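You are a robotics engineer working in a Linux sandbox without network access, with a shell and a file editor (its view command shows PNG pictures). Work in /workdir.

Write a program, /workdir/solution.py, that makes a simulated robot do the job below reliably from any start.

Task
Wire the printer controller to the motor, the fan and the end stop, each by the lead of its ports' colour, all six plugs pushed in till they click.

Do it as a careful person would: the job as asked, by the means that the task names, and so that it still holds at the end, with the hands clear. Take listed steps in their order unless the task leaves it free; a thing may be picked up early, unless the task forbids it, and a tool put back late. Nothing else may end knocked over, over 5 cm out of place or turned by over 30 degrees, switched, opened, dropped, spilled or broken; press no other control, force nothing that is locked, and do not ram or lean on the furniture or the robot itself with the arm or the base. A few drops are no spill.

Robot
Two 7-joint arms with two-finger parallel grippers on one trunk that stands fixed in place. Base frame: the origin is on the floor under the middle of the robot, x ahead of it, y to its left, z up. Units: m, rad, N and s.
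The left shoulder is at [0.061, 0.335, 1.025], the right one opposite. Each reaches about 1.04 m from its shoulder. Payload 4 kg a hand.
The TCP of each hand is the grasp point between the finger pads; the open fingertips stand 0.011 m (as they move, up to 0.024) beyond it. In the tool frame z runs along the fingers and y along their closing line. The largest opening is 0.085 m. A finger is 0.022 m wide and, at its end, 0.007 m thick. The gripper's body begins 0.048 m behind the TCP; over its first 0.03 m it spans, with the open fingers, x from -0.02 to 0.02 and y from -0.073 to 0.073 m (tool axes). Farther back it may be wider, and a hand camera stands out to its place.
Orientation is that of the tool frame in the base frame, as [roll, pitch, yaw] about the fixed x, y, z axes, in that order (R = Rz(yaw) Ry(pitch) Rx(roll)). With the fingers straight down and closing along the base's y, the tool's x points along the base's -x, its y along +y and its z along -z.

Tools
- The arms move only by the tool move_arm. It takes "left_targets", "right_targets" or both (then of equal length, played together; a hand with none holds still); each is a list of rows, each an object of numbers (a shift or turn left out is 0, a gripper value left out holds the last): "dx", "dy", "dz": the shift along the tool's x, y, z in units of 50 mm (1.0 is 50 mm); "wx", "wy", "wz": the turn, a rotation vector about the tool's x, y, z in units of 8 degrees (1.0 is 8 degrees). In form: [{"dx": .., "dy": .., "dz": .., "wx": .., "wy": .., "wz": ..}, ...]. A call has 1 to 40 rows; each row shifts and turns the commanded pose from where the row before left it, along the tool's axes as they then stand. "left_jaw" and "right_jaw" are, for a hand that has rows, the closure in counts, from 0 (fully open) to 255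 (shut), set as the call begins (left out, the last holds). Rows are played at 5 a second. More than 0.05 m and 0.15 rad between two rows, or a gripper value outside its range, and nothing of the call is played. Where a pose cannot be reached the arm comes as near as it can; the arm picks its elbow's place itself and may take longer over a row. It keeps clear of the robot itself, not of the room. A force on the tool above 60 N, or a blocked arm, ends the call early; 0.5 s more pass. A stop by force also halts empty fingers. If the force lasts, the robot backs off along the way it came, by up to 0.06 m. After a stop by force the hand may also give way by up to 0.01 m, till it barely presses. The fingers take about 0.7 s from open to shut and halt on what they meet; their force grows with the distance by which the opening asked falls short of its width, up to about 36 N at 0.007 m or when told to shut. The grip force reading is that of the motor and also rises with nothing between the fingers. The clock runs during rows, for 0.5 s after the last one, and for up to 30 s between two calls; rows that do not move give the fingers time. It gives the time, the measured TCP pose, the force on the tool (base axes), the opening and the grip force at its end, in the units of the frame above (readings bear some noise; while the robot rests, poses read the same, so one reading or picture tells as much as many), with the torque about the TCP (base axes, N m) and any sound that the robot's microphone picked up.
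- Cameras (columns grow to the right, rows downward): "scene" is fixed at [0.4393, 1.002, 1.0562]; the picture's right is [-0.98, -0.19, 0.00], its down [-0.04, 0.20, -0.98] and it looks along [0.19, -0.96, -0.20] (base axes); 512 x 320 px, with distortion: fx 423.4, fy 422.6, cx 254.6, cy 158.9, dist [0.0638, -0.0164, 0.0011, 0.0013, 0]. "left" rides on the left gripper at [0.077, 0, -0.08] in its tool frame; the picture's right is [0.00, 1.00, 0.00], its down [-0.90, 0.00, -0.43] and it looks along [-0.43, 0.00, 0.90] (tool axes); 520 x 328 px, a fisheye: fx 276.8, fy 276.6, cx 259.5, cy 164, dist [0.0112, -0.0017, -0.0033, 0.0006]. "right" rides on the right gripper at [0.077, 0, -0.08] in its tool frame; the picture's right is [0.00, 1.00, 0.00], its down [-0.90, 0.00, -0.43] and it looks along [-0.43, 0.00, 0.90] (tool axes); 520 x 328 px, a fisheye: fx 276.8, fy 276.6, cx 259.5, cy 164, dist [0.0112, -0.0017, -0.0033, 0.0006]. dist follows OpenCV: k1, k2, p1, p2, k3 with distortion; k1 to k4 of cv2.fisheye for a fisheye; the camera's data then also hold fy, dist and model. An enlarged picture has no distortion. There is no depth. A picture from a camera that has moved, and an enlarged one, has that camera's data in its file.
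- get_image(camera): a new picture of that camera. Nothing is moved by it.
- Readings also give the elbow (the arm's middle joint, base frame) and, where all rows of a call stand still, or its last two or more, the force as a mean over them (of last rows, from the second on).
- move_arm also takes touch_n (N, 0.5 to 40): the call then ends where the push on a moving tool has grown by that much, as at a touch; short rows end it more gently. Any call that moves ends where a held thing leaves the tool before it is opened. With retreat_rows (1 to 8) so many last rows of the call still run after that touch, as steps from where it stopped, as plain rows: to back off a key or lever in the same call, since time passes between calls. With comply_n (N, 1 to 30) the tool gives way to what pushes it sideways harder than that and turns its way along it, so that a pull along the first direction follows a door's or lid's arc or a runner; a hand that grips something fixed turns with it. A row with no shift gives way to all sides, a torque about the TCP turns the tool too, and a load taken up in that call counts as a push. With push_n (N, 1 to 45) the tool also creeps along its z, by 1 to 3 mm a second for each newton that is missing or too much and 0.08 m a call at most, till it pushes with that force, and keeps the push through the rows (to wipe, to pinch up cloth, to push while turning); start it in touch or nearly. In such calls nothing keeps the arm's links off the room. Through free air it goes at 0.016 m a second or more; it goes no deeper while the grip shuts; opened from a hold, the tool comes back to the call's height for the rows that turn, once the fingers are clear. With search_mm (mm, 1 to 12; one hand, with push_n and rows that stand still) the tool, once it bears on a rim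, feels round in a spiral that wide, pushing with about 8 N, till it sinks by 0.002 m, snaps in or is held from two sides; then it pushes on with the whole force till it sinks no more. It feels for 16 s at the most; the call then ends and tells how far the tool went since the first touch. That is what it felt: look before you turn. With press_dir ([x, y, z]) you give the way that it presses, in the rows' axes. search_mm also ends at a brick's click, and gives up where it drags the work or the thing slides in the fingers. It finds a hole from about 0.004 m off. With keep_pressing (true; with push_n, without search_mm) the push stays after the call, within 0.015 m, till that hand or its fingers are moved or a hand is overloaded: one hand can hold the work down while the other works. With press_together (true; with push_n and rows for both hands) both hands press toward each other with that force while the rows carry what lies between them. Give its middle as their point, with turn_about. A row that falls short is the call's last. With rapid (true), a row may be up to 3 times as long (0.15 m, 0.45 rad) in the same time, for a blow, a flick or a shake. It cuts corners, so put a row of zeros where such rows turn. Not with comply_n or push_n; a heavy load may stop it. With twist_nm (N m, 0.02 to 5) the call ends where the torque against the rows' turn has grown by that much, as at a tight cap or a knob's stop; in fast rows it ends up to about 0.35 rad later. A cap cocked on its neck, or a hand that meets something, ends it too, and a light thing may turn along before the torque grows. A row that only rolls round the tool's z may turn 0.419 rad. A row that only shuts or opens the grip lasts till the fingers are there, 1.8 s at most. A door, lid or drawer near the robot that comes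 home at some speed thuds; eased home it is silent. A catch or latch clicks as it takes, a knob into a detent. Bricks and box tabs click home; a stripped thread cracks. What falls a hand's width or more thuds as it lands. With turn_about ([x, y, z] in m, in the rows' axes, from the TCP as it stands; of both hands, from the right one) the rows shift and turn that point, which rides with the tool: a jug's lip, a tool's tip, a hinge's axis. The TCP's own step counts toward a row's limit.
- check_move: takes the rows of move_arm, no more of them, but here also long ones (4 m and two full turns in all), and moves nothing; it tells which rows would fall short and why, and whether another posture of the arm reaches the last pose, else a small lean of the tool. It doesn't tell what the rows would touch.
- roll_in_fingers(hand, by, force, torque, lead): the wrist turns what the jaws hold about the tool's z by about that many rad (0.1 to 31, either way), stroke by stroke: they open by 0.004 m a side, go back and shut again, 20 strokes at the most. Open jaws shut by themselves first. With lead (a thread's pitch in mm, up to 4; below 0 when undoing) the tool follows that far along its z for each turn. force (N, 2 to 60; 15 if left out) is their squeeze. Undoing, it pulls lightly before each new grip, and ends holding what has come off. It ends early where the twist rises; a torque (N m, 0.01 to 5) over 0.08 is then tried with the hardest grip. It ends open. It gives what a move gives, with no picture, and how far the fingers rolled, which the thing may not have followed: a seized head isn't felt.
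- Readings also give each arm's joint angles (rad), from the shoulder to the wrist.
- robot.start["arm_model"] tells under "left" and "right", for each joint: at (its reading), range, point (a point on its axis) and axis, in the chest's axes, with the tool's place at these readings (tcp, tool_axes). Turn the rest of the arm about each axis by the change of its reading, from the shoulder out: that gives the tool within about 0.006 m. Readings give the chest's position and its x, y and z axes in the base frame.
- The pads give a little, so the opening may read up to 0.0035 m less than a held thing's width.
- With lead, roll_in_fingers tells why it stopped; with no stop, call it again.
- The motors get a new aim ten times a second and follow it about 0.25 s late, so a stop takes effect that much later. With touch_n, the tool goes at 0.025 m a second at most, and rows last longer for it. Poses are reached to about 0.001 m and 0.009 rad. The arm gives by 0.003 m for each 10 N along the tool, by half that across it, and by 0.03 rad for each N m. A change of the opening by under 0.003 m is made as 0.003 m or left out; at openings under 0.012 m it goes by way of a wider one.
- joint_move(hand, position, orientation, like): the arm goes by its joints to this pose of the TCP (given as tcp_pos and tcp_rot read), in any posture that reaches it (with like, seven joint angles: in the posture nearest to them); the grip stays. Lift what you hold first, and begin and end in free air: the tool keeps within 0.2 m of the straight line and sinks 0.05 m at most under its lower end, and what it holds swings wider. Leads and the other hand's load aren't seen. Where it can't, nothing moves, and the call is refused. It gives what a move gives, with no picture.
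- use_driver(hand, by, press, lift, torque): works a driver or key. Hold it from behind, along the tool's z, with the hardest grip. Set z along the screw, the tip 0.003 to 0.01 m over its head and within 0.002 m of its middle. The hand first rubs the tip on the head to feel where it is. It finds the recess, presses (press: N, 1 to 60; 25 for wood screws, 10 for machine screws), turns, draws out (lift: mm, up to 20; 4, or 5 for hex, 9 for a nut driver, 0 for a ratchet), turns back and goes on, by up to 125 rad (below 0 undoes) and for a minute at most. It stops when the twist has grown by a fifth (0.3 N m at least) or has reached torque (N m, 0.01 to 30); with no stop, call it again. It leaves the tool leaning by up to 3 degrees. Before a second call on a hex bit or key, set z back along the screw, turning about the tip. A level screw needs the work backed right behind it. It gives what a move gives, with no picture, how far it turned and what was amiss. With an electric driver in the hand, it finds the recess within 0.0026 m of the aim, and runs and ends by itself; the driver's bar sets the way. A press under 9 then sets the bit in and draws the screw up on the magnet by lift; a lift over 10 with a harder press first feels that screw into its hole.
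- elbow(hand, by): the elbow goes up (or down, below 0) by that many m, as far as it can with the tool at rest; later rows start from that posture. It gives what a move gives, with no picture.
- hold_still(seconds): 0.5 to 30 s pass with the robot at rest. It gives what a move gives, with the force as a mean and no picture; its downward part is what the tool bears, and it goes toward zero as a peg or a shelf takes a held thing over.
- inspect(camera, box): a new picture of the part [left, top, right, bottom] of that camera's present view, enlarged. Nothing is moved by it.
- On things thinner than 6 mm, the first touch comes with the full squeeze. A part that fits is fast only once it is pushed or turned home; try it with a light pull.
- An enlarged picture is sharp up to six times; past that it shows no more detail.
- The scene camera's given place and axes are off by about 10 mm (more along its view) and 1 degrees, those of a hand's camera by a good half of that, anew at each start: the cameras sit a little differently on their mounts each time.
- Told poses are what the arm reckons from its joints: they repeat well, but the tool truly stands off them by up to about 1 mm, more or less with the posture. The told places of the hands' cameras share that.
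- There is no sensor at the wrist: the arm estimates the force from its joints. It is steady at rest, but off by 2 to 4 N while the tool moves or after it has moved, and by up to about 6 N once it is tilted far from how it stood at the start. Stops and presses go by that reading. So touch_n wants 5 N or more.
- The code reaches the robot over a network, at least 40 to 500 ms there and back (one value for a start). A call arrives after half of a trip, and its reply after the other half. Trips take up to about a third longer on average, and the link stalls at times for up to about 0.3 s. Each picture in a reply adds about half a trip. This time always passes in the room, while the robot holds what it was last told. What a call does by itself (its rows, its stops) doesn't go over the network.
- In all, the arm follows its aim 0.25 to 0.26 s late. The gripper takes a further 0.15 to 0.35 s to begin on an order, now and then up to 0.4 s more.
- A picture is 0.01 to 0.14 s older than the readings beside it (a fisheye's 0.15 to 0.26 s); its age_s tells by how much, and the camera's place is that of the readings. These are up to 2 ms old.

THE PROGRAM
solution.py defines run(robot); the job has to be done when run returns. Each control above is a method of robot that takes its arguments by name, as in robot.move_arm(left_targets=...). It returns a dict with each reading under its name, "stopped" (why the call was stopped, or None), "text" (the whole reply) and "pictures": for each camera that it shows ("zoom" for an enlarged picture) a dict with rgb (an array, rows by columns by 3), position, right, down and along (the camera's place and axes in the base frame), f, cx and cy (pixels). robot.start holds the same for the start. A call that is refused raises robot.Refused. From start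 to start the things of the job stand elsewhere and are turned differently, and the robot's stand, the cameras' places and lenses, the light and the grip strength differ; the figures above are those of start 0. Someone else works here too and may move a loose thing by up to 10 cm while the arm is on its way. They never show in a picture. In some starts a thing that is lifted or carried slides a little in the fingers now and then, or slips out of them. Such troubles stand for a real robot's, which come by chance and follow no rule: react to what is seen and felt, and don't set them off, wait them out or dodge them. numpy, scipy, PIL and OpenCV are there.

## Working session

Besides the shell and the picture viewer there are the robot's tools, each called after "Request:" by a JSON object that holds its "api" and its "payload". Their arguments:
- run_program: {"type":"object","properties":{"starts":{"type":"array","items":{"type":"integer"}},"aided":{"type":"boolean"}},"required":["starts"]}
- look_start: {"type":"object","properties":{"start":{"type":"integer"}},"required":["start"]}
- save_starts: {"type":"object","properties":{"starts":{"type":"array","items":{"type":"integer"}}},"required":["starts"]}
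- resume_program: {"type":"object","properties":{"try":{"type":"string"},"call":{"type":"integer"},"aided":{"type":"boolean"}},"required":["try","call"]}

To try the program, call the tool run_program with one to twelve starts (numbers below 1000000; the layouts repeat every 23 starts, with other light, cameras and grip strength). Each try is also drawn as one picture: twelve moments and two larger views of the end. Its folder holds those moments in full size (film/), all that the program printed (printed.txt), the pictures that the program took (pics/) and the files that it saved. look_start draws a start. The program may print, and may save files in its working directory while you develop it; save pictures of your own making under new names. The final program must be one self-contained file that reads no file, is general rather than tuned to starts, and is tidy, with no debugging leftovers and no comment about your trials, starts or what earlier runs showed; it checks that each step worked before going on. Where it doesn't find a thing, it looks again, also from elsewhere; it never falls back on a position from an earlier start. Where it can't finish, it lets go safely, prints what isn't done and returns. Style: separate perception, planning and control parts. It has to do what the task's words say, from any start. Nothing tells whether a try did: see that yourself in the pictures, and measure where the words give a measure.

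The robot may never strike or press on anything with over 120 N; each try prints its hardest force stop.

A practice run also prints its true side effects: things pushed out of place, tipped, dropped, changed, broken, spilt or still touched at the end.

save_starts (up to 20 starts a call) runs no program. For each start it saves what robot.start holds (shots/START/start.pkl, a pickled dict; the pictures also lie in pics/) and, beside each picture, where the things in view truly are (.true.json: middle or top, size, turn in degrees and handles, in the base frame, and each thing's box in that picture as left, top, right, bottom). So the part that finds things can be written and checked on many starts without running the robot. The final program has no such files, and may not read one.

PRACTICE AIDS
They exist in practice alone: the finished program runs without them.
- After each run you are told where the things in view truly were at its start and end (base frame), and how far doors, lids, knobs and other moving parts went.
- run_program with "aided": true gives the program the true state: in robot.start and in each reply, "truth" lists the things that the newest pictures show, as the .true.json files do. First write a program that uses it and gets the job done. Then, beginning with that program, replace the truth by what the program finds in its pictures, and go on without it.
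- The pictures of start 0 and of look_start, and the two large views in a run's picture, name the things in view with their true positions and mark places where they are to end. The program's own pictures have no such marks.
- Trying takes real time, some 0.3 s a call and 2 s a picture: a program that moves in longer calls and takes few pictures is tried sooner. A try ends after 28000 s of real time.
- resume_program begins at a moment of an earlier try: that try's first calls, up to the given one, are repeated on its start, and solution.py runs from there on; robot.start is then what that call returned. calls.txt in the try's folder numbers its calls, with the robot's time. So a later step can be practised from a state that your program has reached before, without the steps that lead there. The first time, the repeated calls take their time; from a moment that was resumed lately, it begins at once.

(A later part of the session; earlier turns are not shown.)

```bash
cd /workdir && cat src/a_head.py src/b_perception.py | tail -c +29001; cat src/c_planning.py
```

```text
     pose, shifts = pose_at(x), np.r_[0, 0, x[6:]].reshape(-1, 2)
            offsets = [((view.project(pose(points)) - edge) / view.scale(guess.p) + shift) * normals
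                       for view, shift, (points, edge, normals, _) in zip(views, shifts, edges)]
            return np.vstack(offsets).sum(1)[clear]

        def residuals(x):
            soft = misfit(x) / (0.3 * reach)
            return np.r_[np.sign(soft) * np.sqrt(np.log1p(soft ** 2) * 25 * len(views) / len(soft)), x / leeway]

        x = least_squares(residuals, x, x_scale=leeway, max_nfev=15).x
    return Plug(colour, pose_at(x), np.sum(abs(misfit(x)) < 0.25 * MM) / len(clear), views)


def raised_guess(views, plug):
    """The height and pitch, along the first view's line of sight, at which all views agree best with a plug."""
    sight = views[0].pose.p - plug.middle
    inside = grid(np.array([-20, -14, -8, -2]) * MM, [-3 * MM, 3 * MM], [-3 * MM, 3 * MM])
    inside = np.vstack([inside, grid(np.arange(-36, -22, 2) * MM, [0], [0])])
    poses = [Pose(plug.middle + rise * sight / sight[2], plug.pose.R @ turn([0, pitch, 0])) @ Pose([along, 0, 0])
             for rise, pitch, along in grid(np.arange(0, 45, 2.5) * MM, np.arange(-20, 61, 10) * DEG,
                                            PLUG_LENGTH / 2 + np.array([-3, 0, 3]) * MM)]
    points = np.array([pose(inside) for pose in poses])
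    agreement = sum(view.at(cv2.GaussianBlur(view.strength[plug.colour], (0, 0), 1.5 * MM * view.scale(plug.middle)),
                            points).mean(1) for view in views)
    return poses[agreement.argmax()]


def locate_loose(views, row, guess):
    """The loose plug near guess, or None. The first view is from above; the others tell if it is raised or tilted."""
    rough = find_plugs(views[0], row, guess.colour)
    if not rough:
        return None
    rough = min(rough, key=lambda plug: np.linalg.norm(plug.middle - guess.middle))
    flat = fit_plug(views[:1], rough.colour, rough.pose, (3, 3, 0.02, 0.02, 0.02, 8))
    if flat.score < 0.9:
        raised = raised_guess(views, rough)
        starts = [flat.pose] + [raised @ Pose(R=turn([roll, 0, 0])) for roll in np.arange(-60, 91, 30) * DEG]
        free = max((fit_plug(views, rough.colour, start, (4, 3, 3, 20, 15, 10)) for start in starts),
                   key=lambda plug: plug.score)
        if np.abs((flat.pose.inverse() @ free.pose).vector()[2:5] / [1.2 * MM, 4 * DEG, 4 * DEG]).max() > 1:
            return Plug(free.colour, right_way_up(free.pose), free.score, views) if free.score > 0.4 else None
    return Plug(flat.colour, flat.pose, flat.score, views) if flat.score > 0.4 else None


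def right_way_up(pose):
    """A plug is the same either way up; this is the pose with its z upward."""
    return pose if pose.R[2, 2] > 0 else Pose(pose.p, pose.R * [1, -1, -1])


def roll_between_pads(held):
    """How far a plug at the pose held is rolled from lying flat against the pads."""
    return np.arctan(held.R[1, 2] / held.R[1, 1])


def locate_in_hand(view, hand, opening, colour, held, leeway):
    """The plug between the pads, in the hand's frame, by those of its edges that stand free of them.

    In leeway, x is along the plug and y across the pads.
    """
    def free_of_pads(points):
        across = hand.inverse()(points)[:, 1]
        return abs(across - (across.min() + across.max()) / 2) < opening / 2 - 1 * MM

    def fit(guess):
        return fit_plug([view], colour, hand @ guess, leeway, 4 * MM, free_of_pads, roll_between_pads(held))

    def best_of(first, others):
        """The fit from the first guess, unless another is clearly better."""
        return max([first, *map(fit, others)], key=lambda plug: plug.score + 0.05 * (plug is first))

    plug = fit(held)
    if plug.score < 0.9:
        plug = best_of(plug, (held.moved([0, aside * MM, 0]) for aside in (-2, 2)))
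    if plug.score < 0.8 and leeway[4] > 1:
        plug = best_of(plug, (Pose(held([along * MM, 0, 0]), turn([0, pitch * DEG, 0]) @ held.R)
                              for along, pitch in grid([0, -6, 6], [0, -15, 15])))
    return Plug(colour, hand.inverse() @ plug.pose, plug.score)


def locate_released(view, plug):
    """A plug that has been released between the fingers, where its cable may have pushed it along, or None."""
    fits = [fit_plug([view], plug.colour, plug.pose @ Pose([along, 0, 0]), (4, 2, 0.5, 0.3, 2, 6), 4 * MM)
            for along in np.arange(-18, 19, 6) * MM]
    best = max(fits, key=lambda fit: fit.score)
    return best if best.score > 0.4 else None


def locate_in_port(view, port):
    """The plug that is in the port, wholly or in part, or None."""
    fits = [fit_plug([view], port.colour, port.pose @ Pose([-out, 0, 0]), (3, 1, 0.3, 1, 2, 5), 2.5 * MM,
                     usable=lambda points: port.pose.inverse()(points)[:, 0] < -7 * MM)
            for out in (0, 4 * MM)]
    plug = max(fits, key=lambda plug: plug.score)
    return plug if plug.score > 0.5 else None


def gap_at(port, pose):
    """How far a plug at pose stands short of the bottom of its port."""
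    return -port.pose.inverse()(pose.p)[0]


# ---------------------------------------------------------------- planning

APPROACH = 40 * MM  # the last stretch to a grip runs along the fingers
STANDOFF = 20 * MM  # from a port to the front of a plug that is about to go in
UPRIGHT = Pose([-16.5 * MM, 0, 0])  # where the fingers' middle line crosses a plug that is to be pushed in
LEAN = 12 * DEG  # keeps the knuckles off the boxes


def hand_axes(heading=0.0, lean=0.0, roll=0.0):
    """Fingers down with the camera behind them. lean tips them toward the heading, roll to its left."""
    return turn(heading * UP) @ turn([roll, 0, 0]) @ turn([0, -lean, 0]) @ np.diag([-1.0, 1.0, -1.0])


def withdrawn(hand, distance):
    return hand @ Pose([0, 0, -distance])


def stretch(hand):
    return np.linalg.norm(withdrawn(hand, WRIST_BEHIND_TCP).p - SHOULDER)


def elbow_at(hand, swivel):
    length, axis = stretch(hand), unit(withdrawn(hand, WRIST_BEHIND_TCP).p - SHOULDER)
    along = (UPPER_ARM ** 2 - FOREARM ** 2 + length ** 2) / (2 * length)
    inward = unit(np.cross(axis, UP))
    outward = np.cos(swivel) * np.cross(inward, axis) + np.sin(swivel) * inward
    return SHOULDER + along * axis + np.sqrt(max(UPPER_ARM ** 2 - along ** 2, 0)) * outward


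def elbow_shift(hand, elbow):
    """How far to raise the elbow (below 0, to lower it) so that it stays on the robot's side, away from any wall."""
    swivel = min(np.arange(-120, 121, 2) * DEG, key=lambda swivel: np.linalg.norm(elbow_at(hand, swivel) - elbow))
    if swivel > SWIVEL - 18 * DEG or abs(swivel) < 12 * DEG:
        return 0.0
    return np.clip(elbow_at(hand, SWIVEL if swivel > 0 else 0)[2] - elbow[2], -0.35, 0.35)


def is_reached(hand, reach=EASY_REACH):
    forearm = unit(withdrawn(hand, WRIST_BEHIND_TCP).p - elbow_at(hand, SWIVEL))
    return stretch(hand) < reach and forearm @ hand.R[:, 2] > np.cos(MOST_BEND)


def wrist_turn(hands):
    """How far the arm's last joint turns as the hand goes through these poses."""
    elbows = np.array([hand.inverse()(elbow_at(hand, SWIVEL)) for hand in hands])
    angles = np.unwrap(np.arctan2(elbows[:, 1], elbows[:, 0]))
    return angles[0] - angles[-1]


def within_reach(hand, pivot):
    """The hand, tilted about the pivot toward the shoulder as far as the arm's length and the wrist call for."""
    axis = unit(np.cross(UP, SHOULDER - pivot))
    for angle in np.arange(60) * DEG:
        tilted = Pose(pivot, turn(angle * axis)) @ hand.moved(-pivot)
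        if is_reached(tilted):
            break
    return tilted


def viewing_pose(camera, target, heading, slant, distance, roll=0.0):
    """The hand's pose for a look at target along a ray that slants toward heading and rolls to its left."""
    axes = hand_axes(heading, slant - 15 * DEG, roll)
    eye = target - distance * hand_axes(heading, slant, roll)[:, 2]
    return within_reach(Pose(eye - axes @ camera.p, axes), target)


def free_view(row, camera, target, heading, slant, distance, roll=0.0):
    """A viewing pose at that distance or as much farther as leaves the open hand room, or None."""
    for farther in np.arange(0, 0.2, 0.02):
        hand = viewing_pose(camera, target, heading, slant, distance + farther, roll)
        if (withdrawn(hand, WRIST_BEHIND_TCP).p[0] - SHOULDER[0] > LEAST_REACH and is_reached(hand)
                and room_for(row, [hand], FULL_OPENING) > 15 * MM
                and hand(fingertips(FULL_OPENING))[:, 2].min() > row.bench + 0.05):
            return hand
    return None


def close_views(row, camera, target):
    """The hand's poses for up to three close looks from different sides, the steepest first."""
    hands, sights = [], []
    for slant, roll in np.array([(10, 0), (10, 35), (10, -35), (45, 0), (30, 25), (30, -25)]) * DEG:
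        hand = free_view(row, camera, target, row.heading, slant, 0.23, roll)
        if hand is None or len(hands) == 3:
            continue
        sight = unit(target - hand(camera.p))
        open_to_view = row.clearance(target - np.outer(np.arange(15, 150, 3) * MM, sight)) > 4 * MM
        if not hands or open_to_view and all(sight @ other < np.cos(20 * DEG) for other in sights):
            hands.append(hand)
            sights.append(sight)
    return hands


@lru_cache
def hand_surface(opening):
    """Points on the fingers, the gripper's body, the wrist and the camera, in the tool frame."""
    pad, half = FINGER_WIDTH / 2 / MM, opening / 2 / MM
    behind_tips = [0, 34, 40, 50, 88, 102, 130, 200]
    deep = [pad, pad, 20, 20, 20, 38, 40, 45]
    wide = [half + 8, half + 8, half + 20, half + 32, max(half + 32, 65), max(half + 32, 65), 50, 45]
    side = np.linspace(-1, 1, 13)
    ring = np.vstack([grid(side, [-1, 1]), grid([-1, 1], side)])
    levels = [np.c_[ring * [np.interp(d, behind_tips, deep), np.interp(d, behind_tips, wide)],
                    np.full(len(ring), TIPS_BEYOND_TCP / MM - d)] for d in (*range(0, 200, 6), 280, 370)]
    camera = grid(np.linspace(45, 105, 5), np.linspace(-25, 25, 5), np.linspace(-125, -68, 5))
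    return np.vstack([*levels, camera]) * MM


def fingertips(opening):
    return grid([-FINGER_WIDTH / 2, FINGER_WIDTH / 2],
                np.array([-1, 1]) * (opening / 2 + FINGER_THICKNESS), [TIPS_BEYOND_TCP])


def room_for(row, hands, opening, without=None):
    """The least gap between the hand, at any of these poses, and the row or the space behind it."""
    points = np.vstack([hand(hand_surface(round(opening, 3))) for hand in hands])
    return min(row.clearance(points, without), BACK_ROOM - row.frame.inverse()(points)[:, 0].max())


def between(start, end, step, angle=0.1):
    """Evenly spaced poses from start (left out) to end, no more than step or angle apart."""
    rotation = Rotation.from_matrix(start.R.T @ end.R).as_rotvec()
    count = int(max(np.linalg.norm(end.p - start.p) / step, np.linalg.norm(rotation) / angle)) + 1
    return [Pose(start.p + share * (end.p - start.p), start.R @ turn(share * rotation))
            for share in np.arange(1, count + 1) / count]


def route(row, start, goal, opening):
    """Waypoints up, across and down to goal, on the lowest way that clears the row and the seated leads."""
    for height in row.bench + np.array([0.095, 0.125, 0.16, 0.2]):
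        over = [hand.moved(max(height - hand.p[2], 0) * UP) for hand in (start, goal)]
        over = [within_reach(hand, hand([0, 0, TIPS_BEYOND_TCP])) for hand in over]
        if room_for(row, between(*over, 15 * MM), opening) > 10 * MM:
            break
    return [*over, goal]


# Grips.

@dataclass(frozen=True)
class Style:
    """A way to take hold of something on the bench, in that thing's frame."""
    back: float  # from the front of the plug to the fingers' middle line
    lean: float
    roll: float
    gap: float  # beside each pad before closing
    height: float  # of the fingertips over the bench; 0 is by touch
    cost: float


def styles(backs, leans, rolls):
    """Styles from millimetres and degrees, cheapest first. High ones pass over a cable that lies beside the plug."""
    found = []
    for back, lean, roll in itertools.product(backs, leans, rolls):
        for gap, height in ((2.5, 0),) if roll else itertools.product((5, 2.5), (1, 4.5)):
            cost = (0.06 * abs(back - 16.5) + 0.012 * abs(lean - 12) + 0.06 * abs(roll) + 0.1 * (5 - gap)
                    + 0.1 * max(height - 1, 0))
            found.append(Style(back * MM, lean * DEG, roll * DEG, gap * MM, height * MM, cost))
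    return sorted(found, key=lambda style: style.cost)


PLUG_STYLES = styles((-2, 4, 10, 14, 16.5, 19, 22, 25), (-20, -10, 0, 6, 12, 18, 25, 35),
                     (0, 8, -8, 13, -13, 17, -17, 20, -20))
REGRIP_STYLE = Style(-UPRIGHT.p[0], LEAN, 0, 3 * MM, 1 * MM, 0)
REGRIP_COST = 1.5
EASY_GRIP, HARD_GRIP = 4.8, 10.0  # the most that a grip may cost before and after the lead has been tugged at
CABLE_STYLES = [Style(0, lean * DEG, 0, 5 * MM, 0, 0.02 * lean) for lean in (0, 12, 25)]


@dataclass
class Grip:
    style: Style
    hand: Pose
    opening: float  # before closing
    width: float  # the most that the opening can be once the fingers have closed
    cost: float


def count_near(pose, others, distance):
    return sum(np.linalg.norm(pose.p - other.p) < distance for other in others)


def place_grip(style, thing, width, height, bench):
    """The grip of a style on a thing, as deep as the bench allows; None if the pads would hardly reach its sides."""
    span = width * np.cos(style.roll) + height * abs(np.sin(style.roll))
    opening = span + 2 * style.gap
    hand = thing @ Pose([-style.back, 0, 0], hand_axes(0, style.lean, style.roll))
    if hand.R[2, 2] > -0.7:
        return None
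    too_low = bench + style.height - hand(fingertips(opening))[:, 2].min()
    hand = withdrawn(hand, max(too_low / -hand.R[2, 2], TIPS_BEYOND_TCP - 6 * MM))
    if height <= CABLE_WIDTH:
        return Grip(style, hand, opening, span, style.cost)
    pad_ends = grid(np.linspace(-0.5, 0.5, 22) * FINGER_WIDTH, [-span / 2, span / 2], [TIPS_BEYOND_TCP])
    tips = thing.inverse()(hand(pad_ends))
    bites = np.clip(height / 2 - tips[:, 2], 0, height) * (abs(tips[:, 0] + PLUG_LENGTH / 2) < PLUG_LENGTH / 2)
    bite = bites.reshape(-1, 2).mean(0).min()
    if bite < (0.6 * MM if style.roll else 1.8 * MM):
        return None
    return Grip(style, hand, opening, span, style.cost + 0.3 * max(5 - bite / MM, 0))


def clutter(grip, around):
    """A cost for the leads that the fingers would land on, and for a raised cable that would be caught between them."""
    def occupied(across, rise):
        points = grid(np.linspace(-1, 1, 9) * FINGER_WIDTH / 2, across, TIPS_BEYOND_TCP - rise)
        return around.occupied(grip.hand(points)).reshape(-1, len(across), len(rise))

    low, high = np.array([0.5, 2, 4, 6, 9]) * MM, np.arange(13, 42, 2.5) * MM
    aside = np.linspace(grip.width / 2 + 1.8 * MM, grip.opening / 2 + FINGER_THICKNESS + 0.5 * MM, 6)
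    inner = np.where(aside < grip.opening / 2 + FINGER_THICKNESS / 2, 1.5, 0.5)[:, None]
    landed_on = np.mean([occupied(side * aside, np.r_[low, high[::2]]) * inner for side in (-1, 1)])
    caught = occupied(np.linspace(-1, 1, 11) * (grip.opening / 2 + 1 * MM), high)
    return 40 * landed_on + min(0.3 * caught.sum(), 5)


def is_clear(row, grip):
    way = [withdrawn(grip.hand, distance) for distance in (0, APPROACH / 2, APPROACH)]
    return (all(stretch(hand) > 0.9 * LEAST_REACH and is_reached(hand, FULL_REACH) for hand in way)
            and room_for(row, way, grip.opening) > 3 * MM)


def best_grip(grips, row, around, misses, limit, surcharge=lambda grip: 0):
    """The cheapest grip for which there is room, or None. misses are hand poses at grips that failed."""
    best = None
    for grip in filter(None, grips):
        if grip.cost >= limit or stretch(grip.hand) > FULL_REACH:
            continue
        grip.cost += 1.5 * count_near(grip.hand, misses, 3 * MM) + 1.2 * count_near(grip.hand, misses, 14 * MM)
        grip.cost += clutter(grip, around) if around else 0
        if grip.cost < limit and is_clear(row, grip):
            grip.cost += surcharge(grip)
            if grip.cost < limit:
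                best, limit = grip, grip.cost
    return best


def plug_grip(row, plug, port, around, misses, limit):
    """The best grip on a loose plug, across its width or its height, or None. It costs more if it can't push it in."""
    def surcharge(grip):
        held = grip.hand.inverse() @ plug.pose
        square = not grip.style.roll and abs(held.R[1, 1]) >= 0.7
        return 0 if square and is_good_hold(row, port, squared(held)) else REGRIP_COST

    sides = [(plug.pose, PLUG_WIDTH[plug.colour], PLUG_HEIGHT),
             (right_way_up(plug.pose @ Pose(R=turn([np.pi / 2, 0, 0]))), PLUG_HEIGHT, PLUG_WIDTH[plug.colour])]
    grips = (place_grip(style, *side, row.bench) for style in PLUG_STYLES for side in sides if side[0].R[2, 2] > 0.4)
    return best_grip(grips, row, around, misses, limit, surcharge)


def cable_grip(row, plug, view, misses):
    """The best grip on a plug's cable, as near to the plug as may be, or None."""
    grips = []
    for pose in find_cable(view, row, plug.colour):
        distance = np.linalg.norm(pose.p - plug.pose([-45 * MM, 0, 0]))
        for heading, style in itertools.product(pose.heading + np.array([0, np.pi]), CABLE_STYLES):
            if distance < 0.16 and abs(wrapped(heading - row.heading)) < 110 * DEG:
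                grips.append(place_grip(style, level(pose.p, heading), CABLE_WIDTH + 4 * MM, 0, row.bench))
                grips[-1].cost += distance / 0.05
    return best_grip(grips, row, Surroundings([view], row, plug), misses, limit=12.0)


def is_good_hold(row, port, held, margin=0.0):
    """Whether the hand can seat a plug that it holds at the pose held: by its body, within reach and with room."""
    seated = port.pose @ held.inverse()
    waiting = port.pose @ Pose([-STANDOFF, 0, 0]) @ held.inverse()
    pads = held.inverse()([0, 0, TIPS_BEYOND_TCP - 5 * MM])
    return (-pads[0] < PLUG_LENGTH + 1 * MM + margin / 2 and abs(held.R[2, 0]) < np.sin(29 * DEG)
            and max(stretch(seated), stretch(waiting)) < EASY_REACH + margin
            and room_for(row, [seated], PLUG_WIDTH[port.colour], without=port) > 1.5 * MM - margin / 6)


def squared(held):
    """A plug's pose in the hand once the pads have centred it and laid its sides flat."""
    pitch = np.arctan2(held.R[2, 0], -held.R[0, 0])
    return Pose(held.p * [1, 0, 1], np.diag([-1.0, 1.0, -1.0]) @ turn([0, pitch, 0]))


def resting_hand(spot, held):
    """The hand's pose that lays the plug flat at the spot, or as nearly as the hand can tilt."""
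    hand = spot @ held.inverse()
    axis = np.cross(hand.R[:, 2], -UP)
    excess = max(np.arccos(-hand.R[2, 2]) - 40 * DEG, 0)
    return within_reach(Pose(spot.p, turn(excess * unit(axis))) @ hand.moved(-spot.p), spot.p)


def slide_to(hand, goal, axis):
    """Waypoints for open fingers that are around a plug: first into line with it, then along its axis to goal."""
    tips = hand([0, 0, TIPS_BEYOND_TCP]) - goal([0, 0, TIPS_BEYOND_TCP])
    over = goal.moved(max(tips[2], 3 * MM) * UP)
    return [over.moved(axis * (tips @ axis)), over, goal]


def updated_hold(held, seen, eye):
    """A plug's pose in the hand after a new look. Unless it has slid, only a shift across the sight line counts."""
    change = (held.inverse() @ seen).vector()
    ray = unit(held.inverse()(eye))
    across = change[:3] - ray * (ray @ change[:3])
    if np.linalg.norm(across) > 1 * MM or abs(change[3:]).max() > 3 * DEG or np.linalg.norm(change[:3]) > 4 * MM:
        return seen
    return held @ Pose(across)


def grip_in_port(plug_pose, roll=0.0):
    """The hand's pose for taking hold of a plug that sticks in a port."""
    depth = 7 * MM if roll else 2 * MM
    return withdrawn(plug_pose @ Pose(UPRIGHT.p, hand_axes(0, LEAN, roll)), TIPS_BEYOND_TCP - depth)


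def roll_for(port):
    """The hand's roll at the port: none if an upright hand reaches it, else across the plug's diagonal."""
    toward_shoulder = -np.sign(port.pose.inverse()(SHOULDER)[1])
    diagonal = np.arctan2(PLUG_HEIGHT - 2 * PLUG_ROUNDING, PLUG_WIDTH[port.colour] - 2 * PLUG_ROUNDING)
    for roll in toward_shoulder * np.array([0, diagonal, diagonal + 8 * DEG, diagonal + 16 * DEG]):
        hand = grip_in_port(port.pose, roll)
        if max(stretch(hand), stretch(hand.moved(-STANDOFF * port.pose.R[:, 0]))) < EASY_REACH - 3 * MM:
            break
    return roll


def anchors_of(row, colour):
    """Where a lead's cable is held by a seated plug."""
    return [port.pose([-50 * MM, 0, 0]) for port in row.ports_of(colour) if port.filled]


def free_spot(row, port, near, surroundings, tried, held=None, to_stay=True):
    """A level pose on the bench, not far from near, where a port's plug would lie free and within easy reach.

    tried are spots that have been used before; held is the plug's pose in the hand.
    If the plug is to stay there, its lead should not be crossed.
    """
    hand = withdrawn(Pose(UPRIGHT.p, hand_axes(0, LEAN)), TIPS_BEYOND_TCP)
    area = grid(np.arange(-40, 12, 3) * MM, np.arange(-27, 28, 3) * MM, [0])
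    anchors, opposite = anchors_of(row, port.colour), row.opposite(port)
    own_side = unit(port.pose.p - opposite.pose.p)
    spots = []
    for x, y, angle in grid(np.arange(-150, -30, 10) * MM, np.arange(-240, 241, 10) * MM, np.array([0, -20, 20]) * DEG):
        spot = row.frame @ level([x, y, PLUG_HEIGHT / 2], angle)
        distance = np.linalg.norm(spot.p - near.p)
        if distance > 0.3 or not LEAST_REACH < stretch(spot @ hand) < EASY_REACH:
            continue
        crowd = np.max([around.covered(spot(area)) for around in surroundings], 0).mean()
        taut = sum(max(np.linalg.norm(spot([-50 * MM, 0, 0]) - anchor) - 0.7 * SLACK_SPAN, 0) for anchor in anchors)
        crossed = np.clip(50 * MM - (spot.p - opposite.plug_at) @ own_side, 0, 60 * MM) * to_stay
        spots.append((distance + 3 * crowd + 5 * taut + 2 * crossed + 0.03 * abs(angle)
                      + 0.1 * count_near(spot, tried, 20 * MM), spot))
    roomy = (spot for _, spot in sorted(spots, key=lambda spot: spot[0])
             if held is None or room_for(row, [resting_hand(spot, held)], 30 * MM) > 6 * MM)
    return next(roomy, near)


def tug_shift(row, plug, grasp, spot):
    """How to move a grasp on a plug's cable so that the plug follows toward the spot and the lead stays slack."""
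    wanted = spot.p - plug.pose.p
    wanted = unit(wanted) * np.clip(np.linalg.norm(wanted), 0.04, 0.1)
    span = SLACK_SPAN - np.linalg.norm(grasp - plug.pose.p)

    def cost(shift):
        taut = sum(max(np.linalg.norm(grasp + shift - anchor) - max(span, np.linalg.norm(grasp - anchor)), 0)
                   for anchor in anchors_of(row, plug.colour))
        push = max(shift @ plug.pose.R[:, 0], 0)
        return np.linalg.norm(shift - wanted) + 10 * taut + push + (np.linalg.norm(shift) < 0.03)

    return min(grid(*[np.arange(-100, 101, 10) * MM] * 2, [0]), key=cost)


# The order of work.

def pair_with_ports(row, plugs):
    """Tells each loose plug its port. A lead's ends keep theirs from look to look, or it would end up crossed."""
    for colour in COLOURS:
        ends = [plug for plug in plugs if plug.colour == colour]
        empty = [port for port in row.ports_of(colour) if not port.filled]
        pairings = (list(zip(ends, ports)) for ports in itertools.permutations(empty, len(ends)))
        for plug, port in min(pairings, key=lambda pairs: sum(np.sum((a.middle - b.plug_at) ** 2) for a, b in pairs)):
            plug.port, port.plug_at = port, plug.middle


def first_stop(row, port):
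    """The port into which a port's plug goes next. One for a far port goes into the controller's first."""
    return row.opposite(port) if roll_for(port) and not row.opposite(port).filled else port


def entanglement(row, plug, plugs):
    """A cost for crossing the plug's own lead, and for the loose plugs under its raised cable, once it is seated."""
    port, opposite = plug.port, row.opposite(plug.port)
    mate = next((other for other in plugs if other.port is opposite), None)
    first, second = port.pose, (mate or opposite).pose
    points = [first([-25 * MM, 0, 0]), first([-0.16, 0, 0]), second([-0.16, 0, 0]), second([-25 * MM, 0, 0])]
    share = np.linspace(0, 0.35, 20)[:, None]
    leg = sum(weight * share ** k * (1 - share) ** (3 - k) * points[k] for k, weight in enumerate((1, 3, 3, 1)))
    covered = [other for other in plugs
               if other is not plug and np.linalg.norm((leg - other.middle)[:, :2], axis=1).min() < 25 * MM]
    past_mate = (first.p - second.p) @ (first.p - opposite.pose.p) < 0
    in_mates_way = not opposite.filled and first_stop(row, opposite) is port
    return len(covered) + (mate in covered) + 8 * past_mate + 18 * in_mates_way


def next_plug(row, plugs, misses, attempts):
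    """The loose plug to take next. attempts counts the steps spent on each lead so far.

    The leads are completed in the order of COLOURS, but first ends go in when it suits: those for far ports early,
    and none over another loose plug if that can be helped. A plug that is awkward to take is seen to early,
    while its other end is free to follow.
    """
    def cost(plug):
        controller, device = row.ports_of(plug.colour)
        begun = controller.filled or device.filled
        out_of_turn = begun and any(not port.filled for earlier in COLOURS[:COLOURS.index(plug.colour)]
                                    for port in row.ports_of(earlier))
        grip = plug_grip(row, plug, first_stop(row, plug.port), None, misses, EASY_GRIP)
        effort = entanglement(row, plug, plugs)
        if grip is None or grip.cost >= REGRIP_COST:
            effort += 3 if begun else -3
        else:
            effort += min(0.3 * clutter(grip, Surroundings(plug.views, row, plug)), 1)
        far = 40 * max(stretch(grip_in_port(device.pose)) - 0.7, 0) * (not begun and bool(roll_for(device)))
        return effort - far + 20 * out_of_turn - 0.3 * begun + 2 * max(attempts[plug.colour] - 4, 0)

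    return min(plugs, key=cost)
```

```bash
cd /workdir && head -c 29500 src/d_control.py
```

```text
# ----------------------------------------------------------------- control

MOST_STEPS, MOST_STEPS_PER_LEAD, MOST_OBSTRUCTIONS = 48, 22, 3
MOST_ROLL = 10 * DEG  # a plug that has rolled farther between the pads gives way when it is pushed
PRESS_FORCES, FEELING_FORCE, RESTING_FORCE = (29, 36, 44), 12, 4
HOME = Pose([0.42, 0.15, 1.1], hand_axes())
AHEAD = Pose([0.41, 0.3, 1.1], hand_axes())  # with the hand here, the upper arm can stand almost upright
AHEAD_JOINTS = (1.3, 0.3, 1.5, 1.6, -0.3, 1.5, -2.8)  # the elbow on the robot's side, the shoulder in mid range


class Setback(Exception):
    """A step did not work out."""


def tcp(reading, hand):
    return Pose(reading[f"{hand}_tcp_pos"], Rotation.from_euler("xyz", reading[f"{hand}_tcp_rot"]).as_matrix())


def rows_along(start, waypoints, step):
    """The rows of move_arm that lead from start through the waypoints."""
    rows = []
    for waypoint in waypoints:
        for pose in between(start, waypoint, step):
            change = (start.inverse() @ pose).vector() / np.repeat([50 * MM, 8 * DEG], 3)
            rows.append(dict(zip(("dx", "dy", "dz", "wx", "wy", "wz"), change.tolist())))
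            start = pose
    return rows


class Arm:
    """The left arm with its gripper and its camera."""

    def __init__(self, robot):
        self.robot = robot
        self.reading = robot.start
        self.lens = View(robot.start["pictures"]["left"])
        self.told_camera = self.told.inverse() @ self.lens.told
        self.mount = Pose()  # the camera, from its told place
        self.middle = Pose()  # the middle between the fingers, from the told TCP
        self.sounds = []

    @property
    def told(self):
        return tcp(self.reading, "left")

    @property
    def pose(self):
        return self.told @ self.middle

    @property
    def camera(self):
        return self.middle.inverse() @ self.told_camera @ self.mount

    @property
    def opening(self):
        return self.reading["left_opening"]

    @property
    def twist(self):
        return self.reading["left_joint angles"][6]

    @property
    def clicked(self):
        """Whether the last plug that was heard went in rather than out."""
        return re.findall("snap|pop", " ".join(self.sounds))[-1:] == ["snap"]

    def play(self, rows, **options):
        """Plays rows; False if they were cut short."""
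        for first in range(0, len(rows), 40):
            self.reading = self.robot.move_arm(left_targets=rows[first:first + 40], **options)
            self.sounds += re.findall(r"heard: (.*)", self.reading["text"])
            if self.reading["stopped"]:
                return False
        return True

    def move(self, *waypoints, step=30 * MM, **options):
        waypoints = [waypoint @ self.middle.inverse() for waypoint in waypoints]
        return self.play(rows_along(self.told, waypoints, step) + [{}] * 2, **options)

    def creep(self, target, direction, distances, **options):
        """Closes in on target along direction in stages, each of which takes out the last one's error."""
        return all(self.move(target.moved(-distance * MM * direction), step=3 * MM, **options)
                   for distance in distances)

    def press(self, direction, force, **options):
        self.play([{}] * 8, push_n=force, press_dir=(direction @ self.pose.R).tolist(), **options)

    def grip(self, opening):
        counts = int(np.clip(255 * (1 - opening / FULL_OPENING), 0, 255))
        self.play([{}] * 6, left_jaw=counts)

    def look(self, points=None):
        """A picture, enlarged around the points if any are given."""
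        if points is None:
            return View(self.robot.get_image(camera="left")["pictures"]["left"], self.mount)
        pixels = np.clip(self.lens.project(points, self.pose @ self.camera), 0, self.lens.size)
        half = np.maximum(np.ptp(pixels, axis=0) / 2, 44)
        middle = np.clip((pixels.min(0) + pixels.max(0)) / 2, half, self.lens.size - half)
        box = [int(value) for value in (*(middle - half), *(middle + half))]
        return View(self.robot.inspect(camera="left", box=box)["pictures"]["zoom"], self.mount)

    def find_middle(self):
        """Shuts the empty fingers and sees where they meet."""
        self.grip(0)
        aside = find_seam(self.look(self.pose(SEAM)), self.pose)
        if aside is not None:
            self.middle = self.middle.moved([0, aside, 0])

    def tuck_elbow(self):
        shift = elbow_shift(self.pose, np.array(self.reading["left_elbow"]))
        if abs(shift) > 0.03:
            self.reading = self.robot.elbow(hand="left", by=float(shift))

    def make_ready(self):
        """Moves the right hand out of the way and gives the left arm's joints room to turn both ways."""
        right = tcp(self.reading, "right")
        rest = Pose([0.32, -0.36, 1.1], right.R)
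        self.reading = self.robot.move_arm(right_targets=rows_along(right, [rest], 30 * MM))
        self.move(AHEAD)
        self.reading = self.robot.elbow(hand="left", by=0.3)
        with suppress(self.robot.Refused):
            self.change_posture(AHEAD_JOINTS)
        self.move(HOME)
        if abs(self.twist) > np.pi / 2:
            self.flip_wrist()

    def change_posture(self, joints):
        self.reading = self.robot.joint_move(hand="left", position=self.reading["left_tcp_pos"],
                                             orientation=self.reading["left_tcp_rot"], like=list(joints))

    def make_wrist_room(self, goal):
        """Changes the wrist's posture, high above the bench, if its last joint would come to its end before goal."""
        twist = self.twist + wrist_turn([self.pose, *between(self.pose, goal, 50 * MM)])
        if abs(twist) > MOST_TWIST:
            high = self.pose.moved(max(HOME.p[2] - 0.1 - self.pose.p[2], 0) * UP)
            self.move(within_reach(high, high.p), Pose(HOME.p, hand_axes(self.pose.heading + np.pi)))
            self.move(Pose(HOME.p, turn((self.twist - np.sign(twist) * np.pi / 2) * UP) @ self.pose.R))
            self.flip_wrist()

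    def flip_wrist(self):
        """Changes to the wrist's other posture, with the hand almost in line with the forearm, so it swings little."""
        hand = self.pose
        wrist = withdrawn(hand, WRIST_BEHIND_TCP).p
        forearm = unit(wrist - self.reading["left_elbow"])
        bend = np.arccos(hand.R[:, 2] @ forearm)
        self.move(Pose(wrist, turn(unit(np.cross(hand.R[:, 2], forearm)) * (bend - 0.3))) @ hand.moved(-wrist))
        joints = np.array(self.reading["left_joint angles"]) * [1, 1, 1, 1, 1, -1, 1] + [0, 0, 0, 0, np.pi, 0, np.pi]
        self.change_posture(wrapped(joints).tolist())
        self.move(hand)


class Job:
    """The steps of the work. Each checks its outcome and raises Setback if that is not as meant."""

    def __init__(self, robot):
        self.arm = Arm(robot)
        self.row = None
        self.views = []  # of the bench, from the last survey
        self.load = None  # the plug between the fingers, in the hand's frame
        self.taken = None  # that plug where it was taken up
        self.hanging = {}  # by port, plugs that stick in it but are not home
        self.reseated = []  # ports whose plugs have been pressed a second time
        self.misses = []  # the hand's poses at grips that failed
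        self.unclear = []  # where a close look could not make a plug out
        self.spots = []  # where plugs have been laid down
        self.port = None  # where the plug in work belongs
        self.obstructions = 0  # how often the arm has met something on its way
        self.attempts = dict.fromkeys(COLOURS, 0)
        self.tugs = dict.fromkeys(COLOURS, 0)

    def travel(self, goal, opening=None, careful=False):
        """Goes to goal over the things on the bench. A careful hand stops if its lead snags."""
        if self.load is None:
            self.arm.make_wrist_room(goal)
        waypoints = route(self.row, self.arm.pose, goal, max(opening or 0, self.arm.opening))
        options = {"touch_n": 10} if careful else {}
        if opening is not None:
            options["left_jaw"] = int(255 * (1 - opening / FULL_OPENING))
        if not self.arm.move(*waypoints, **options):
            self.obstructions += not careful
            raise Setback("the hand was stopped on its way")

    def look_with(self, hand, points):
        self.travel(hand, FULL_OPENING)
        view = self.arm.look(points)
        self.arm.tuck_elbow()
        return view

    def look_from(self, target, heading, slant, distance, points):
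        """A picture of the points from that side, or from more in front if the hand has no room there."""
        for heading, slant in ((heading, slant), (self.row.heading, slant), (self.row.heading, 35 * DEG)):
            if hand := free_view(self.row, self.arm.camera, target, heading, slant, distance):
                return self.look_with(hand, points)
        return self.arm.look()

    # Finding things.

    def find_boxes(self):
        for x, y in ((0.68, 0.28), (0.62, 0.1), (0.78, 0.25), (0.5, 0.28), (0.62, -0.1)):
            self.arm.move(viewing_pose(self.arm.camera, np.array([x, y, TYPICAL_BENCH]), 0, 15 * DEG, 0.45))
            guess = find_controller(self.arm.look())
            if guess is None:
                continue
            for aside, slant, distance in ((0, 50, 0.34), (-0.05, 58, 0.4), (0.05, 45, 0.3)):
                self.arm.move(viewing_pose(self.arm.camera, guess([0, aside, 0]), guess.heading, slant * DEG, distance))
                self.row = find_row(self.arm.look(guess(corners([0, -0.3, -0.06], [0, 0.3, 0.06]))), guess)
                if self.row and self.measure_ports():
                    return
        self.row = None
        raise Setback("the boxes were not found")

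    def measure_ports(self):
        """Measures the ports closely, and with them the camera's mount; False if a box was not seen well."""
        row, sightings = self.row, []
        for box, pose in sorted(row.boxes.items(), key=lambda item: row.frame.inverse()(item[1].p)[1]):
            ports = [port for port in row.ports if port.box == box]
            patches = np.vstack([port.pose(corners([0, -0.032, -0.027], [0, 0.032, 0.027])) for port in ports])
            angles = [(0, 35), (0, 62), (-35, 45), (35, 45), (-18, 55), (18, 55)]
            wanted, seen = (4 if box == "controller" else 2), 0
            for aside, slant in angles:
                view = self.look_from(pose.p, row.heading + aside * DEG, slant * DEG, 0.19, patches)
                found = [(view, port, measure_patch(view, port)) for port in ports]
                found = [sighting for sighting in found if sighting[2] is not None]
                sightings += found
                seen += bool(found)
                if seen == wanted:
                    break
            if not seen:
                return False
        self.arm.mount, self.row, misfits = calibrate(row, sightings)
        return np.median(misfits) < 0.5 * MM

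    def survey(self):
        """The loose plugs of the leads that are not done."""
        row = self.row
        wanted = {colour: sum(not port.filled for port in row.ports_of(colour)) for colour in COLOURS}
        found = {colour: [] for colour in COLOURS if wanted[colour]}
        stations = sorted([(-0.11, -0.12, 0), (-0.11, 0.12, 0)],
                          key=lambda station: np.linalg.norm(row.frame(station) - self.arm.pose.p))
        stations += [(-0.04, 0.26, 0), (-0.04, -0.26, 0), (-0.03, 0, 0), (-0.24, 0, 0)]
        self.views = []
        for station in stations:
            area = row.frame(station + corners([-0.15, -0.2, 0], [0.15, 0.2, 0]))
            self.views.append(self.look_from(row.frame(station), row.heading, 15 * DEG, 0.37, area))
            for colour in found:
                new = find_plugs(self.views[-1], row, colour)
                for plug in new:
                    plug.score -= 0.1 * count_near(plug.pose, self.unclear, 20 * MM)
                found[colour] = distinct(found[colour] + new)[:wanted[colour]]
            sure = 0.7 if len(self.views) > 1 else 0.85
            if sum(plug.score > sure for plugs in found.values() for plug in plugs) == sum(wanted.values()):
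                break
        plugs = sum(found.values(), [])
        pair_with_ports(row, plugs)
        return plugs

    def check_ports(self, ports):
        """Looks whether each port has its plug. One counts as home only if it was also heard to click."""
        for box, pose in self.row.boxes.items():
            pending = [port for port in ports if port.box == box]
            for aside, slant in ((0, 15), (-30, 25), (30, 25)):
                if not pending:
                    break
                area = np.vstack([port.pose(corners([-0.045, -0.02, 0], [0.01, 0.02, 0])) for port in pending])
                view = self.look_from(area.mean(0), pose.heading + aside * DEG, slant * DEG, 0.2, area)
                for port in list(pending):
                    plug = locate_in_port(view, port)
                    self.hanging.pop(port, None)
                    allowed = (2 if port in self.reseated else 1) * MM
                    if plug and not (port.filled and gap_at(port, plug.pose) < allowed):
                        self.hanging[port] = plug
                    if plug or not port.filled:
                        pending.remove(port)
            for port in pending:
                port.filled = False

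    def look_closely(self, plug):
        """The plug as seen from above and from two sides."""
        area = plug.pose(corners([-0.06, -0.035, 0], [0.025, 0.035, 0.03]))
        views = [self.look_with(hand, area) for hand in close_views(self.row, self.arm.camera, plug.middle)[::-1]]
        found = locate_loose(views[::-1], self.row, plug) if views else None
        if found is None:
            self.unclear.append(plug.pose)
            raise Setback(f"the {plug.colour} plug was not found on a close look")
        return found

    # Handling.

    def lower_onto(self, grip):
        """Brings the open fingers down to a grip on the bench, by feel."""
        arm, down = self.arm, grip.hand.R[:, 2]
        self.travel(withdrawn(grip.hand, APPROACH), grip.opening)
        if arm.creep(grip.hand, down, (18, 12), touch_n=8):
            arm.creep(grip.hand, down, (0,) if grip.style.height else (2, -3), touch_n=6)
        if (grip.hand.p - arm.pose.p) @ down > 3 * MM:
            self.misses.append(grip.hand)
            raise Setback("the fingers came down on something")

    def close_on(self, plug, grip):
        """Shuts the fingers on a plug that lies between them, and notes how they hold it."""
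        arm = self.arm
        arm.grip(0)
        if not PLUG_HEIGHT - 2 * MM < arm.opening < grip.width + 1.5 * MM:
            self.misses.append(grip.hand)
            raise Setback(f"the fingers did not close on the {plug.colour} plug alone")
        self.load = Plug(plug.colour, arm.pose.inverse() @ plug.pose)
        if abs(self.load.pose.R[1, 1]) > 0.7:
            self.load.pose = squared(self.load.pose)

    def pick(self, plug, grip):
        """Takes a plug from the bench and lifts it."""
        self.lower_onto(grip)
        self.close_on(plug, grip)
        self.taken = plug
        if not grip.style.roll and abs(plug.pose.R[2, 2] - 1) < 1e-4:
            seen = self.look_in_hand((3, 1, 0.02, 0.02, 0.02, 0.02))
            self.load = seen if seen.score > 0.4 else self.load
        self.lift()

    def regrip(self):
        """Rests the plug on the bench between the barely opened fingers, and takes it again squarely."""
        arm, colour = self.arm, self.load.colour
        plug = Plug(colour, self.bring_down(to_stay=False))
        self.release(PLUG_WIDTH[colour] + 2 * REGRIP_STYLE.gap)
        seen = locate_released(arm.look(plug.pose(corners([-0.04, -0.015, -0.006], [0.025, 0.015, 0.006]))), plug)
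        if seen is None:
            raise Setback(f"the {colour} plug did not stay between the fingers")
        plug.pose = level([*seen.pose.p[:2], plug.pose.p[2]], seen.pose.heading)
        grip = place_grip(REGRIP_STYLE, plug.pose, PLUG_WIDTH[colour], PLUG_HEIGHT, self.row.bench)
        arm.move(*slide_to(arm.pose, grip.hand, plug.pose.R[:, 0]), step=2 * MM, touch_n=7)
        self.close_on(plug, grip)
        self.load = self.look_in_hand((4, 1, 0.5, 0.3, 2, 0.3))
        if self.load.score < 0.4:
            self.load = None
            raise Setback(f"the {colour} plug moved as the fingers shut")
        self.lift()

    def holds_well(self, port):
        square = -1.5 * MM < self.arm.opening - PLUG_WIDTH[port.colour] < 0.45 * MM
        return square and is_good_hold(self.row, port, self.load.pose, 4 * MM)

    def look_in_hand(self, leeway):
        hand, load = self.arm.pose, self.load
        view = self.arm.look((hand @ load.pose)(corners([-28 * MM, -13 * MM, -9 * MM], [12 * MM, 13 * MM, 9 * MM])))
        return locate_in_hand(view, hand, self.arm.opening, load.colour, load.pose, leeway)

    def lift(self):
        """Draws the plug back a little, from under anything that lies on it, and raises it."""
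        hand = self.arm.pose
        back = hand.moved(-12 * MM * (hand @ self.load.pose).R[:, 0] + 4 * MM * UP)
        if not self.arm.move(back, withdrawn(back, APPROACH), touch_n=9):
            self.misses.append(hand)
            raise Setback(f"the {self.load.colour} lead did not come up freely")

    def release(self, opening):
        if self.load:
            self.port.plug_at = (self.arm.pose @ self.load.pose).p
        self.load = None
        self.arm.grip(opening)

    def let_go(self):
        """Opens the fingers a little and draws them out from among the leads."""
        arm = self.arm
        self.release(arm.opening + 10 * MM)
        if arm.pose.p[2] < self.row.bench + 0.08:
            arm.move(withdrawn(arm.pose, APPROACH), step=10 * MM)

    def lower_load(self):
        """Lowers the plug till it or a finger touches."""
        arm = self.arm
        lowest = min(arm.pose(fingertips(arm.opening))[:, 2].min(), (arm.pose @ self.load.pose).p[2] - PLUG_HEIGHT / 2)
        arm.move(arm.pose.moved((self.row.bench + 1 * MM - lowest) * UP), step=3 * MM, touch_n=7)

    def bring_down(self, to_stay):
        """Takes the plug to a free spot on the bench, which is returned, and still holds it.

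        The lead's other end follows somewhat, so the spot is chosen anew from above it.
        A plug that is taken backward goes past the spot first, which takes the spring out of its cable.
        """
        arm, row, held = self.arm, self.row, self.load.pose
        surroundings = [Surroundings(self.views, row, self.taken)]
        spot = free_spot(row, self.port, self.taken.pose, surroundings, self.spots, held, to_stay)
        self.travel(resting_hand(spot, held).moved(45 * MM * UP), careful=True)
        plug = Plug(self.load.colour, arm.pose @ held)
        surroundings.append(Surroundings([arm.look()], row, plug))
        spot = free_spot(row, self.port, spot, surroundings, self.spots, held, to_stay)
        self.spots.append(spot)
        over = resting_hand(spot, held).moved(20 * MM * UP)
        backward = np.clip((self.taken.pose.p - spot.p) @ spot.R[:, 0], 0, 30 * MM)
        past = over.moved(-backward * spot.R[:, 0])
        if not arm.move(past.moved(25 * MM * UP), past, over, step=10 * MM, touch_n=10):
            raise Setback(f"the {plug.colour} plug did not get to a free spot")
        self.lower_load()
        return spot

    def check_hold(self, port):
        """Looks at the plug in the hand anew, in case it has slid or rolled."""
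        colour, held = self.load.colour, self.load.pose
        if self.arm.opening < PLUG_WIDTH[colour] - 1.5 * MM:
            raise Setback(f"the {colour} plug slipped in the fingers")
        askew = self.arm.opening > PLUG_WIDTH[colour] + 0.35 * MM
        seen = self.look_in_hand((3, 1, 3, 8 if askew else 0.3, 8, 0.3))
        if seen.score < 0.45:
            raise Setback(f"the {colour} plug was not seen well between the fingers")
        self.load.pose = updated_hold(held, seen.pose, self.arm.camera.p)
        if askew and abs(roll_between_pads(self.load.pose) - roll_for(port)) > MOST_ROLL:
            raise Setback(f"the {colour} plug rolled in the fingers")
        if not is_good_hold(self.row, port, self.load.pose, 8 * MM):
            raise Setback(f"the {colour} plug slid too far in the fingers")

    def press_on(self, port, forces=PRESS_FORCES):
        """Presses the plug in, harder till it clicks or has slid in the fingers, and eases off. True if it clicked."""
        arm, axis = self.arm, port.pose.R[:, 0]
        for force in forces:
            arm.press(axis, force)
            if arm.clicked or gap_at(port, arm.pose @ self.load.pose) < 0:
                break
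        arm.press(axis, RESTING_FORCE)
        return arm.clicked

    def push_home(self, port, feel):
        """One push into the port, straight or feeling round for the slot. True if the plug clicked."""
        arm, axis = self.arm, port.pose.R[:, 0]
        seated, opening = port.pose @ self.load.pose.inverse(), arm.opening
        arm.move(seated.moved(-26 * MM * axis), step=10 * MM, touch_n=12)
        arm.creep(seated, axis, (20, 15, 10.5), touch_n=8)
        if roll_for(port) and arm.opening < opening - 0.2 * MM:  # the plug has rolled since it was seen
            return False
        arm.sounds.clear()
        if feel:
            arm.press(axis, FEELING_FORCE, search_mm=4)
        else:
            arm.move(seated.moved(11 * MM * axis), step=1.2 * MM, touch_n=21)
        at_the_slot = arm.clicked or (seated.p - arm.pose.p) @ axis < NOSE_LENGTH + 1.5 * MM
        return at_the_slot and self.press_on(port)

    def insert(self, port):
        """Seats the plug that the hand holds, and lets go of it."""
        arm = self.arm
        for attempt in range(3):
            waiting = port.pose @ Pose([-55 * MM, 0, 0])
            hand = within_reach(waiting @ self.load.pose.inverse(), waiting.p)
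            if attempt:
                arm.move(hand, step=5 * MM, touch_n=12)
            else:
                self.travel(hand, careful=True)
            self.check_hold(port)
            if self.push_home(port, feel=attempt == 1):
                port.filled = True
                return self.let_go()
            self.draw_out(port)
        raise Setback(f"the plug did not click into {port}")

    def draw_out(self, port):
        """Pulls the plug straight back. The second move makes up for what the arm had given under a push."""
        out = self.arm.pose.moved(-26 * MM * port.pose.R[:, 0])
        if not all(self.arm.move(out, step=1.5 * MM, touch_n=40) for _ in range(2)):
            self.load = None
            raise Setback(f"the plug did not come out of {port}")
        port.filled = False

    def take_hold(self, port, pose, roll):
        """Shuts the fingers on the plug that sticks in a port at pose."""
        arm, hand = self.arm, grip_in_port(pose, roll)
        width = PLUG_WIDTH[port.colour] * np.cos(roll) + PLUG_HEIGHT * abs(np.sin(roll))
        self.travel(withdrawn(hand, APPROACH), width + 8 * MM)
        if not arm.creep(hand, hand.R[:, 2], (22, 8, 0), touch_n=10):
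            raise Setback(f"the fingers met something on their way to {port}")
        arm.grip(0)
        if abs(arm.opening - width) > 2 * MM:
            raise Setback(f"the fingers got no hold on the plug in {port}")
        self.taken, self.load = Plug(port.colour, pose), Plug(port.colour, arm.pose.inverse() @ pose)

    def transfer(self, source, target):
        """Takes the plug out of one port, with the hand rolled as the other calls for, and seats it there."""
        self.take_hold(source, source.pose, roll_for(target))
        self.draw_out(source)
        self.insert(target)

    def reseat(self, port, plug):
        """Presses on a plug that is not quite home. If it has not clicked even then, it is put in anew."""
        clicked_before = port.filled and port not in self.reseated
        self.take_hold(port, plug.pose, roll_for(port))
        self.reseated.append(port)
        self.arm.sounds.clear()
        if self.press_on(port, PRESS_FORCES[:1] if clicked_before else PRESS_FORCES) or clicked_before:
            port.filled = True
            return self.let_go()
        self.draw_out(port)
        self.insert(port)

    def tug(self, plug):
        """Moves a plug that can't be gripped toward a free spot by its cable."""
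        arm = self.arm
        self.tugs[plug.colour] += 1
        view = arm.look(plug.pose(corners([-0.17, -0.1, 0], [0, 0.1, 0])))
        grips = [cable_grip(self.row, plug, seen, self.misses) for seen in (view, *self.views)]
        grip = next((grip for grip in grips if grip), None)
        if grip is None:
            raise Setback(f"there is no way to take hold of the {plug.colour} lead")
        spot = free_spot(self.row, self.port, plug.pose, [Surroundings(self.views, self.row, plug)], self.spots)
        self.lower_onto(grip)
        arm.grip(0)
        self.misses.append(grip.hand)
        if arm.opening < CABLE_WIDTH / 2:
            raise Setback(f"the fingers missed the {plug.colour} cable")
        shift = tug_shift(self.row, plug, arm.pose([0, 0, TIPS_BEYOND_TCP]), spot)
        raised = arm.pose.moved(4 * MM * UP)
        arm.move(raised, raised.moved(shift), touch_n=7)
        self.port.plug_at = plug.middle + arm.pose.p - raised.p
        self.let_go()

    def recover(self):
        """Frees the hand. A plug is laid down at a free spot if the hand gets there, a cable where it is."""
        try:
            if self.load and self.arm.opening > PLUG_HEIGHT - 2 * MM:
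                self.bring_down(to_stay=True)
            elif self.load and self.arm.opening > CABLE_WIDTH / 4:
                self.lower_load()
        except Setback:
            self.lower_load()
        self.let_go()

    # The whole.

    def step(self):
        """Brings one plug nearer to its port."""
        row = self.row
        if self.hanging:
            self.port, plug = self.hanging.popitem()
            return self.reseat(self.port, plug)
        for colour in COLOURS:
            controller, device = row.ports_of(colour)
            midway = controller.filled and not device.filled and roll_for(device)
            if midway and self.attempts[colour] < MOST_STEPS_PER_LEAD:
                self.port = device
                return self.transfer(controller, device)
        plugs = self.survey()
        if not plugs:
            raise Setback("no loose plug was found")
        plug = next_plug(row, plugs, self.misses, self.attempts)
        plugs.remove(plug)
        self.port, port = plug.port, first_stop(row, plug.port)
        if count_near(plug.pose, self.unclear, 20 * MM) > 1:
            return self.tug(plug)
        plug = self.look_closely(plug)
        limit = EASY_GRIP if self.tugs[plug.colour] < 2 else HARD_GRIP
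        grip = plug_grip(row, plug, port, Surroundings(plug.views, row, plug, plugs), self.misses, limit)
        if grip is None:
            return self.tug(plug)
        self.pick(plug, grip)
        for _ in range(2):
            if not self.holds_well(port):
                self.regrip()
        self.insert(port)

    def undone(self):
        return [port for port in self.row.ports if not port.filled or port in self.hanging]

    def work(self):
        self.arm.make_ready()
        self.find_boxes()
        self.arm.find_middle()
        self.wire()

    def wire(self):
        ports, unsure = self.row.ports, []
        self.port = ports[0]
        for _ in range(MOST_STEPS):
            try:
                self.check_ports(unsure)
                if not self.undone():
                    return
                unsure = []
                self.step()
                if all(port.filled for port in ports):
                    unsure = ports
            except (Setback, self.arm.robot.Refused) as setback:
                print(f"Setback: {setback}.")
                self.recover()
                unsure = unsure or self.row.ports_of(self.port.colour)
            self.attempts[self.port.colour] += 1
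            if self.obstructions >= MOST_OBSTRUCTIONS:
                raise Setback("something is in the arm's way")

    def finish(self):
        """Empties the hand and takes it clear of the work."""
        if self.row:
            if self.load:
                self.recover()
            self.travel(viewing_pose(self.arm.camera, self.row.frame([-0.1, 0, 0]), self.row.heading, 30 * DEG, 0.4),
                        FULL_OPENING)

    def report(self):
        if self.row is None:
            return "Not done: no lead is wired."
        undone = ", ".join(map(str, self.undone()))
        return f"Not done: {undone}." if undone else "Done: all six plugs clicked and are seen to be home."


def run(robot):
    job = Job(robot)
    for part in (job.work, job.finish):
        try:
            part()
        except (Setback, robot.Refused) as trouble:
            print(f"Stopped: {trouble}.")
    print(job.report())
```

```bash
cd /workdir && tail -c +29501 src/d_control.py
```

```text
(no output)
```

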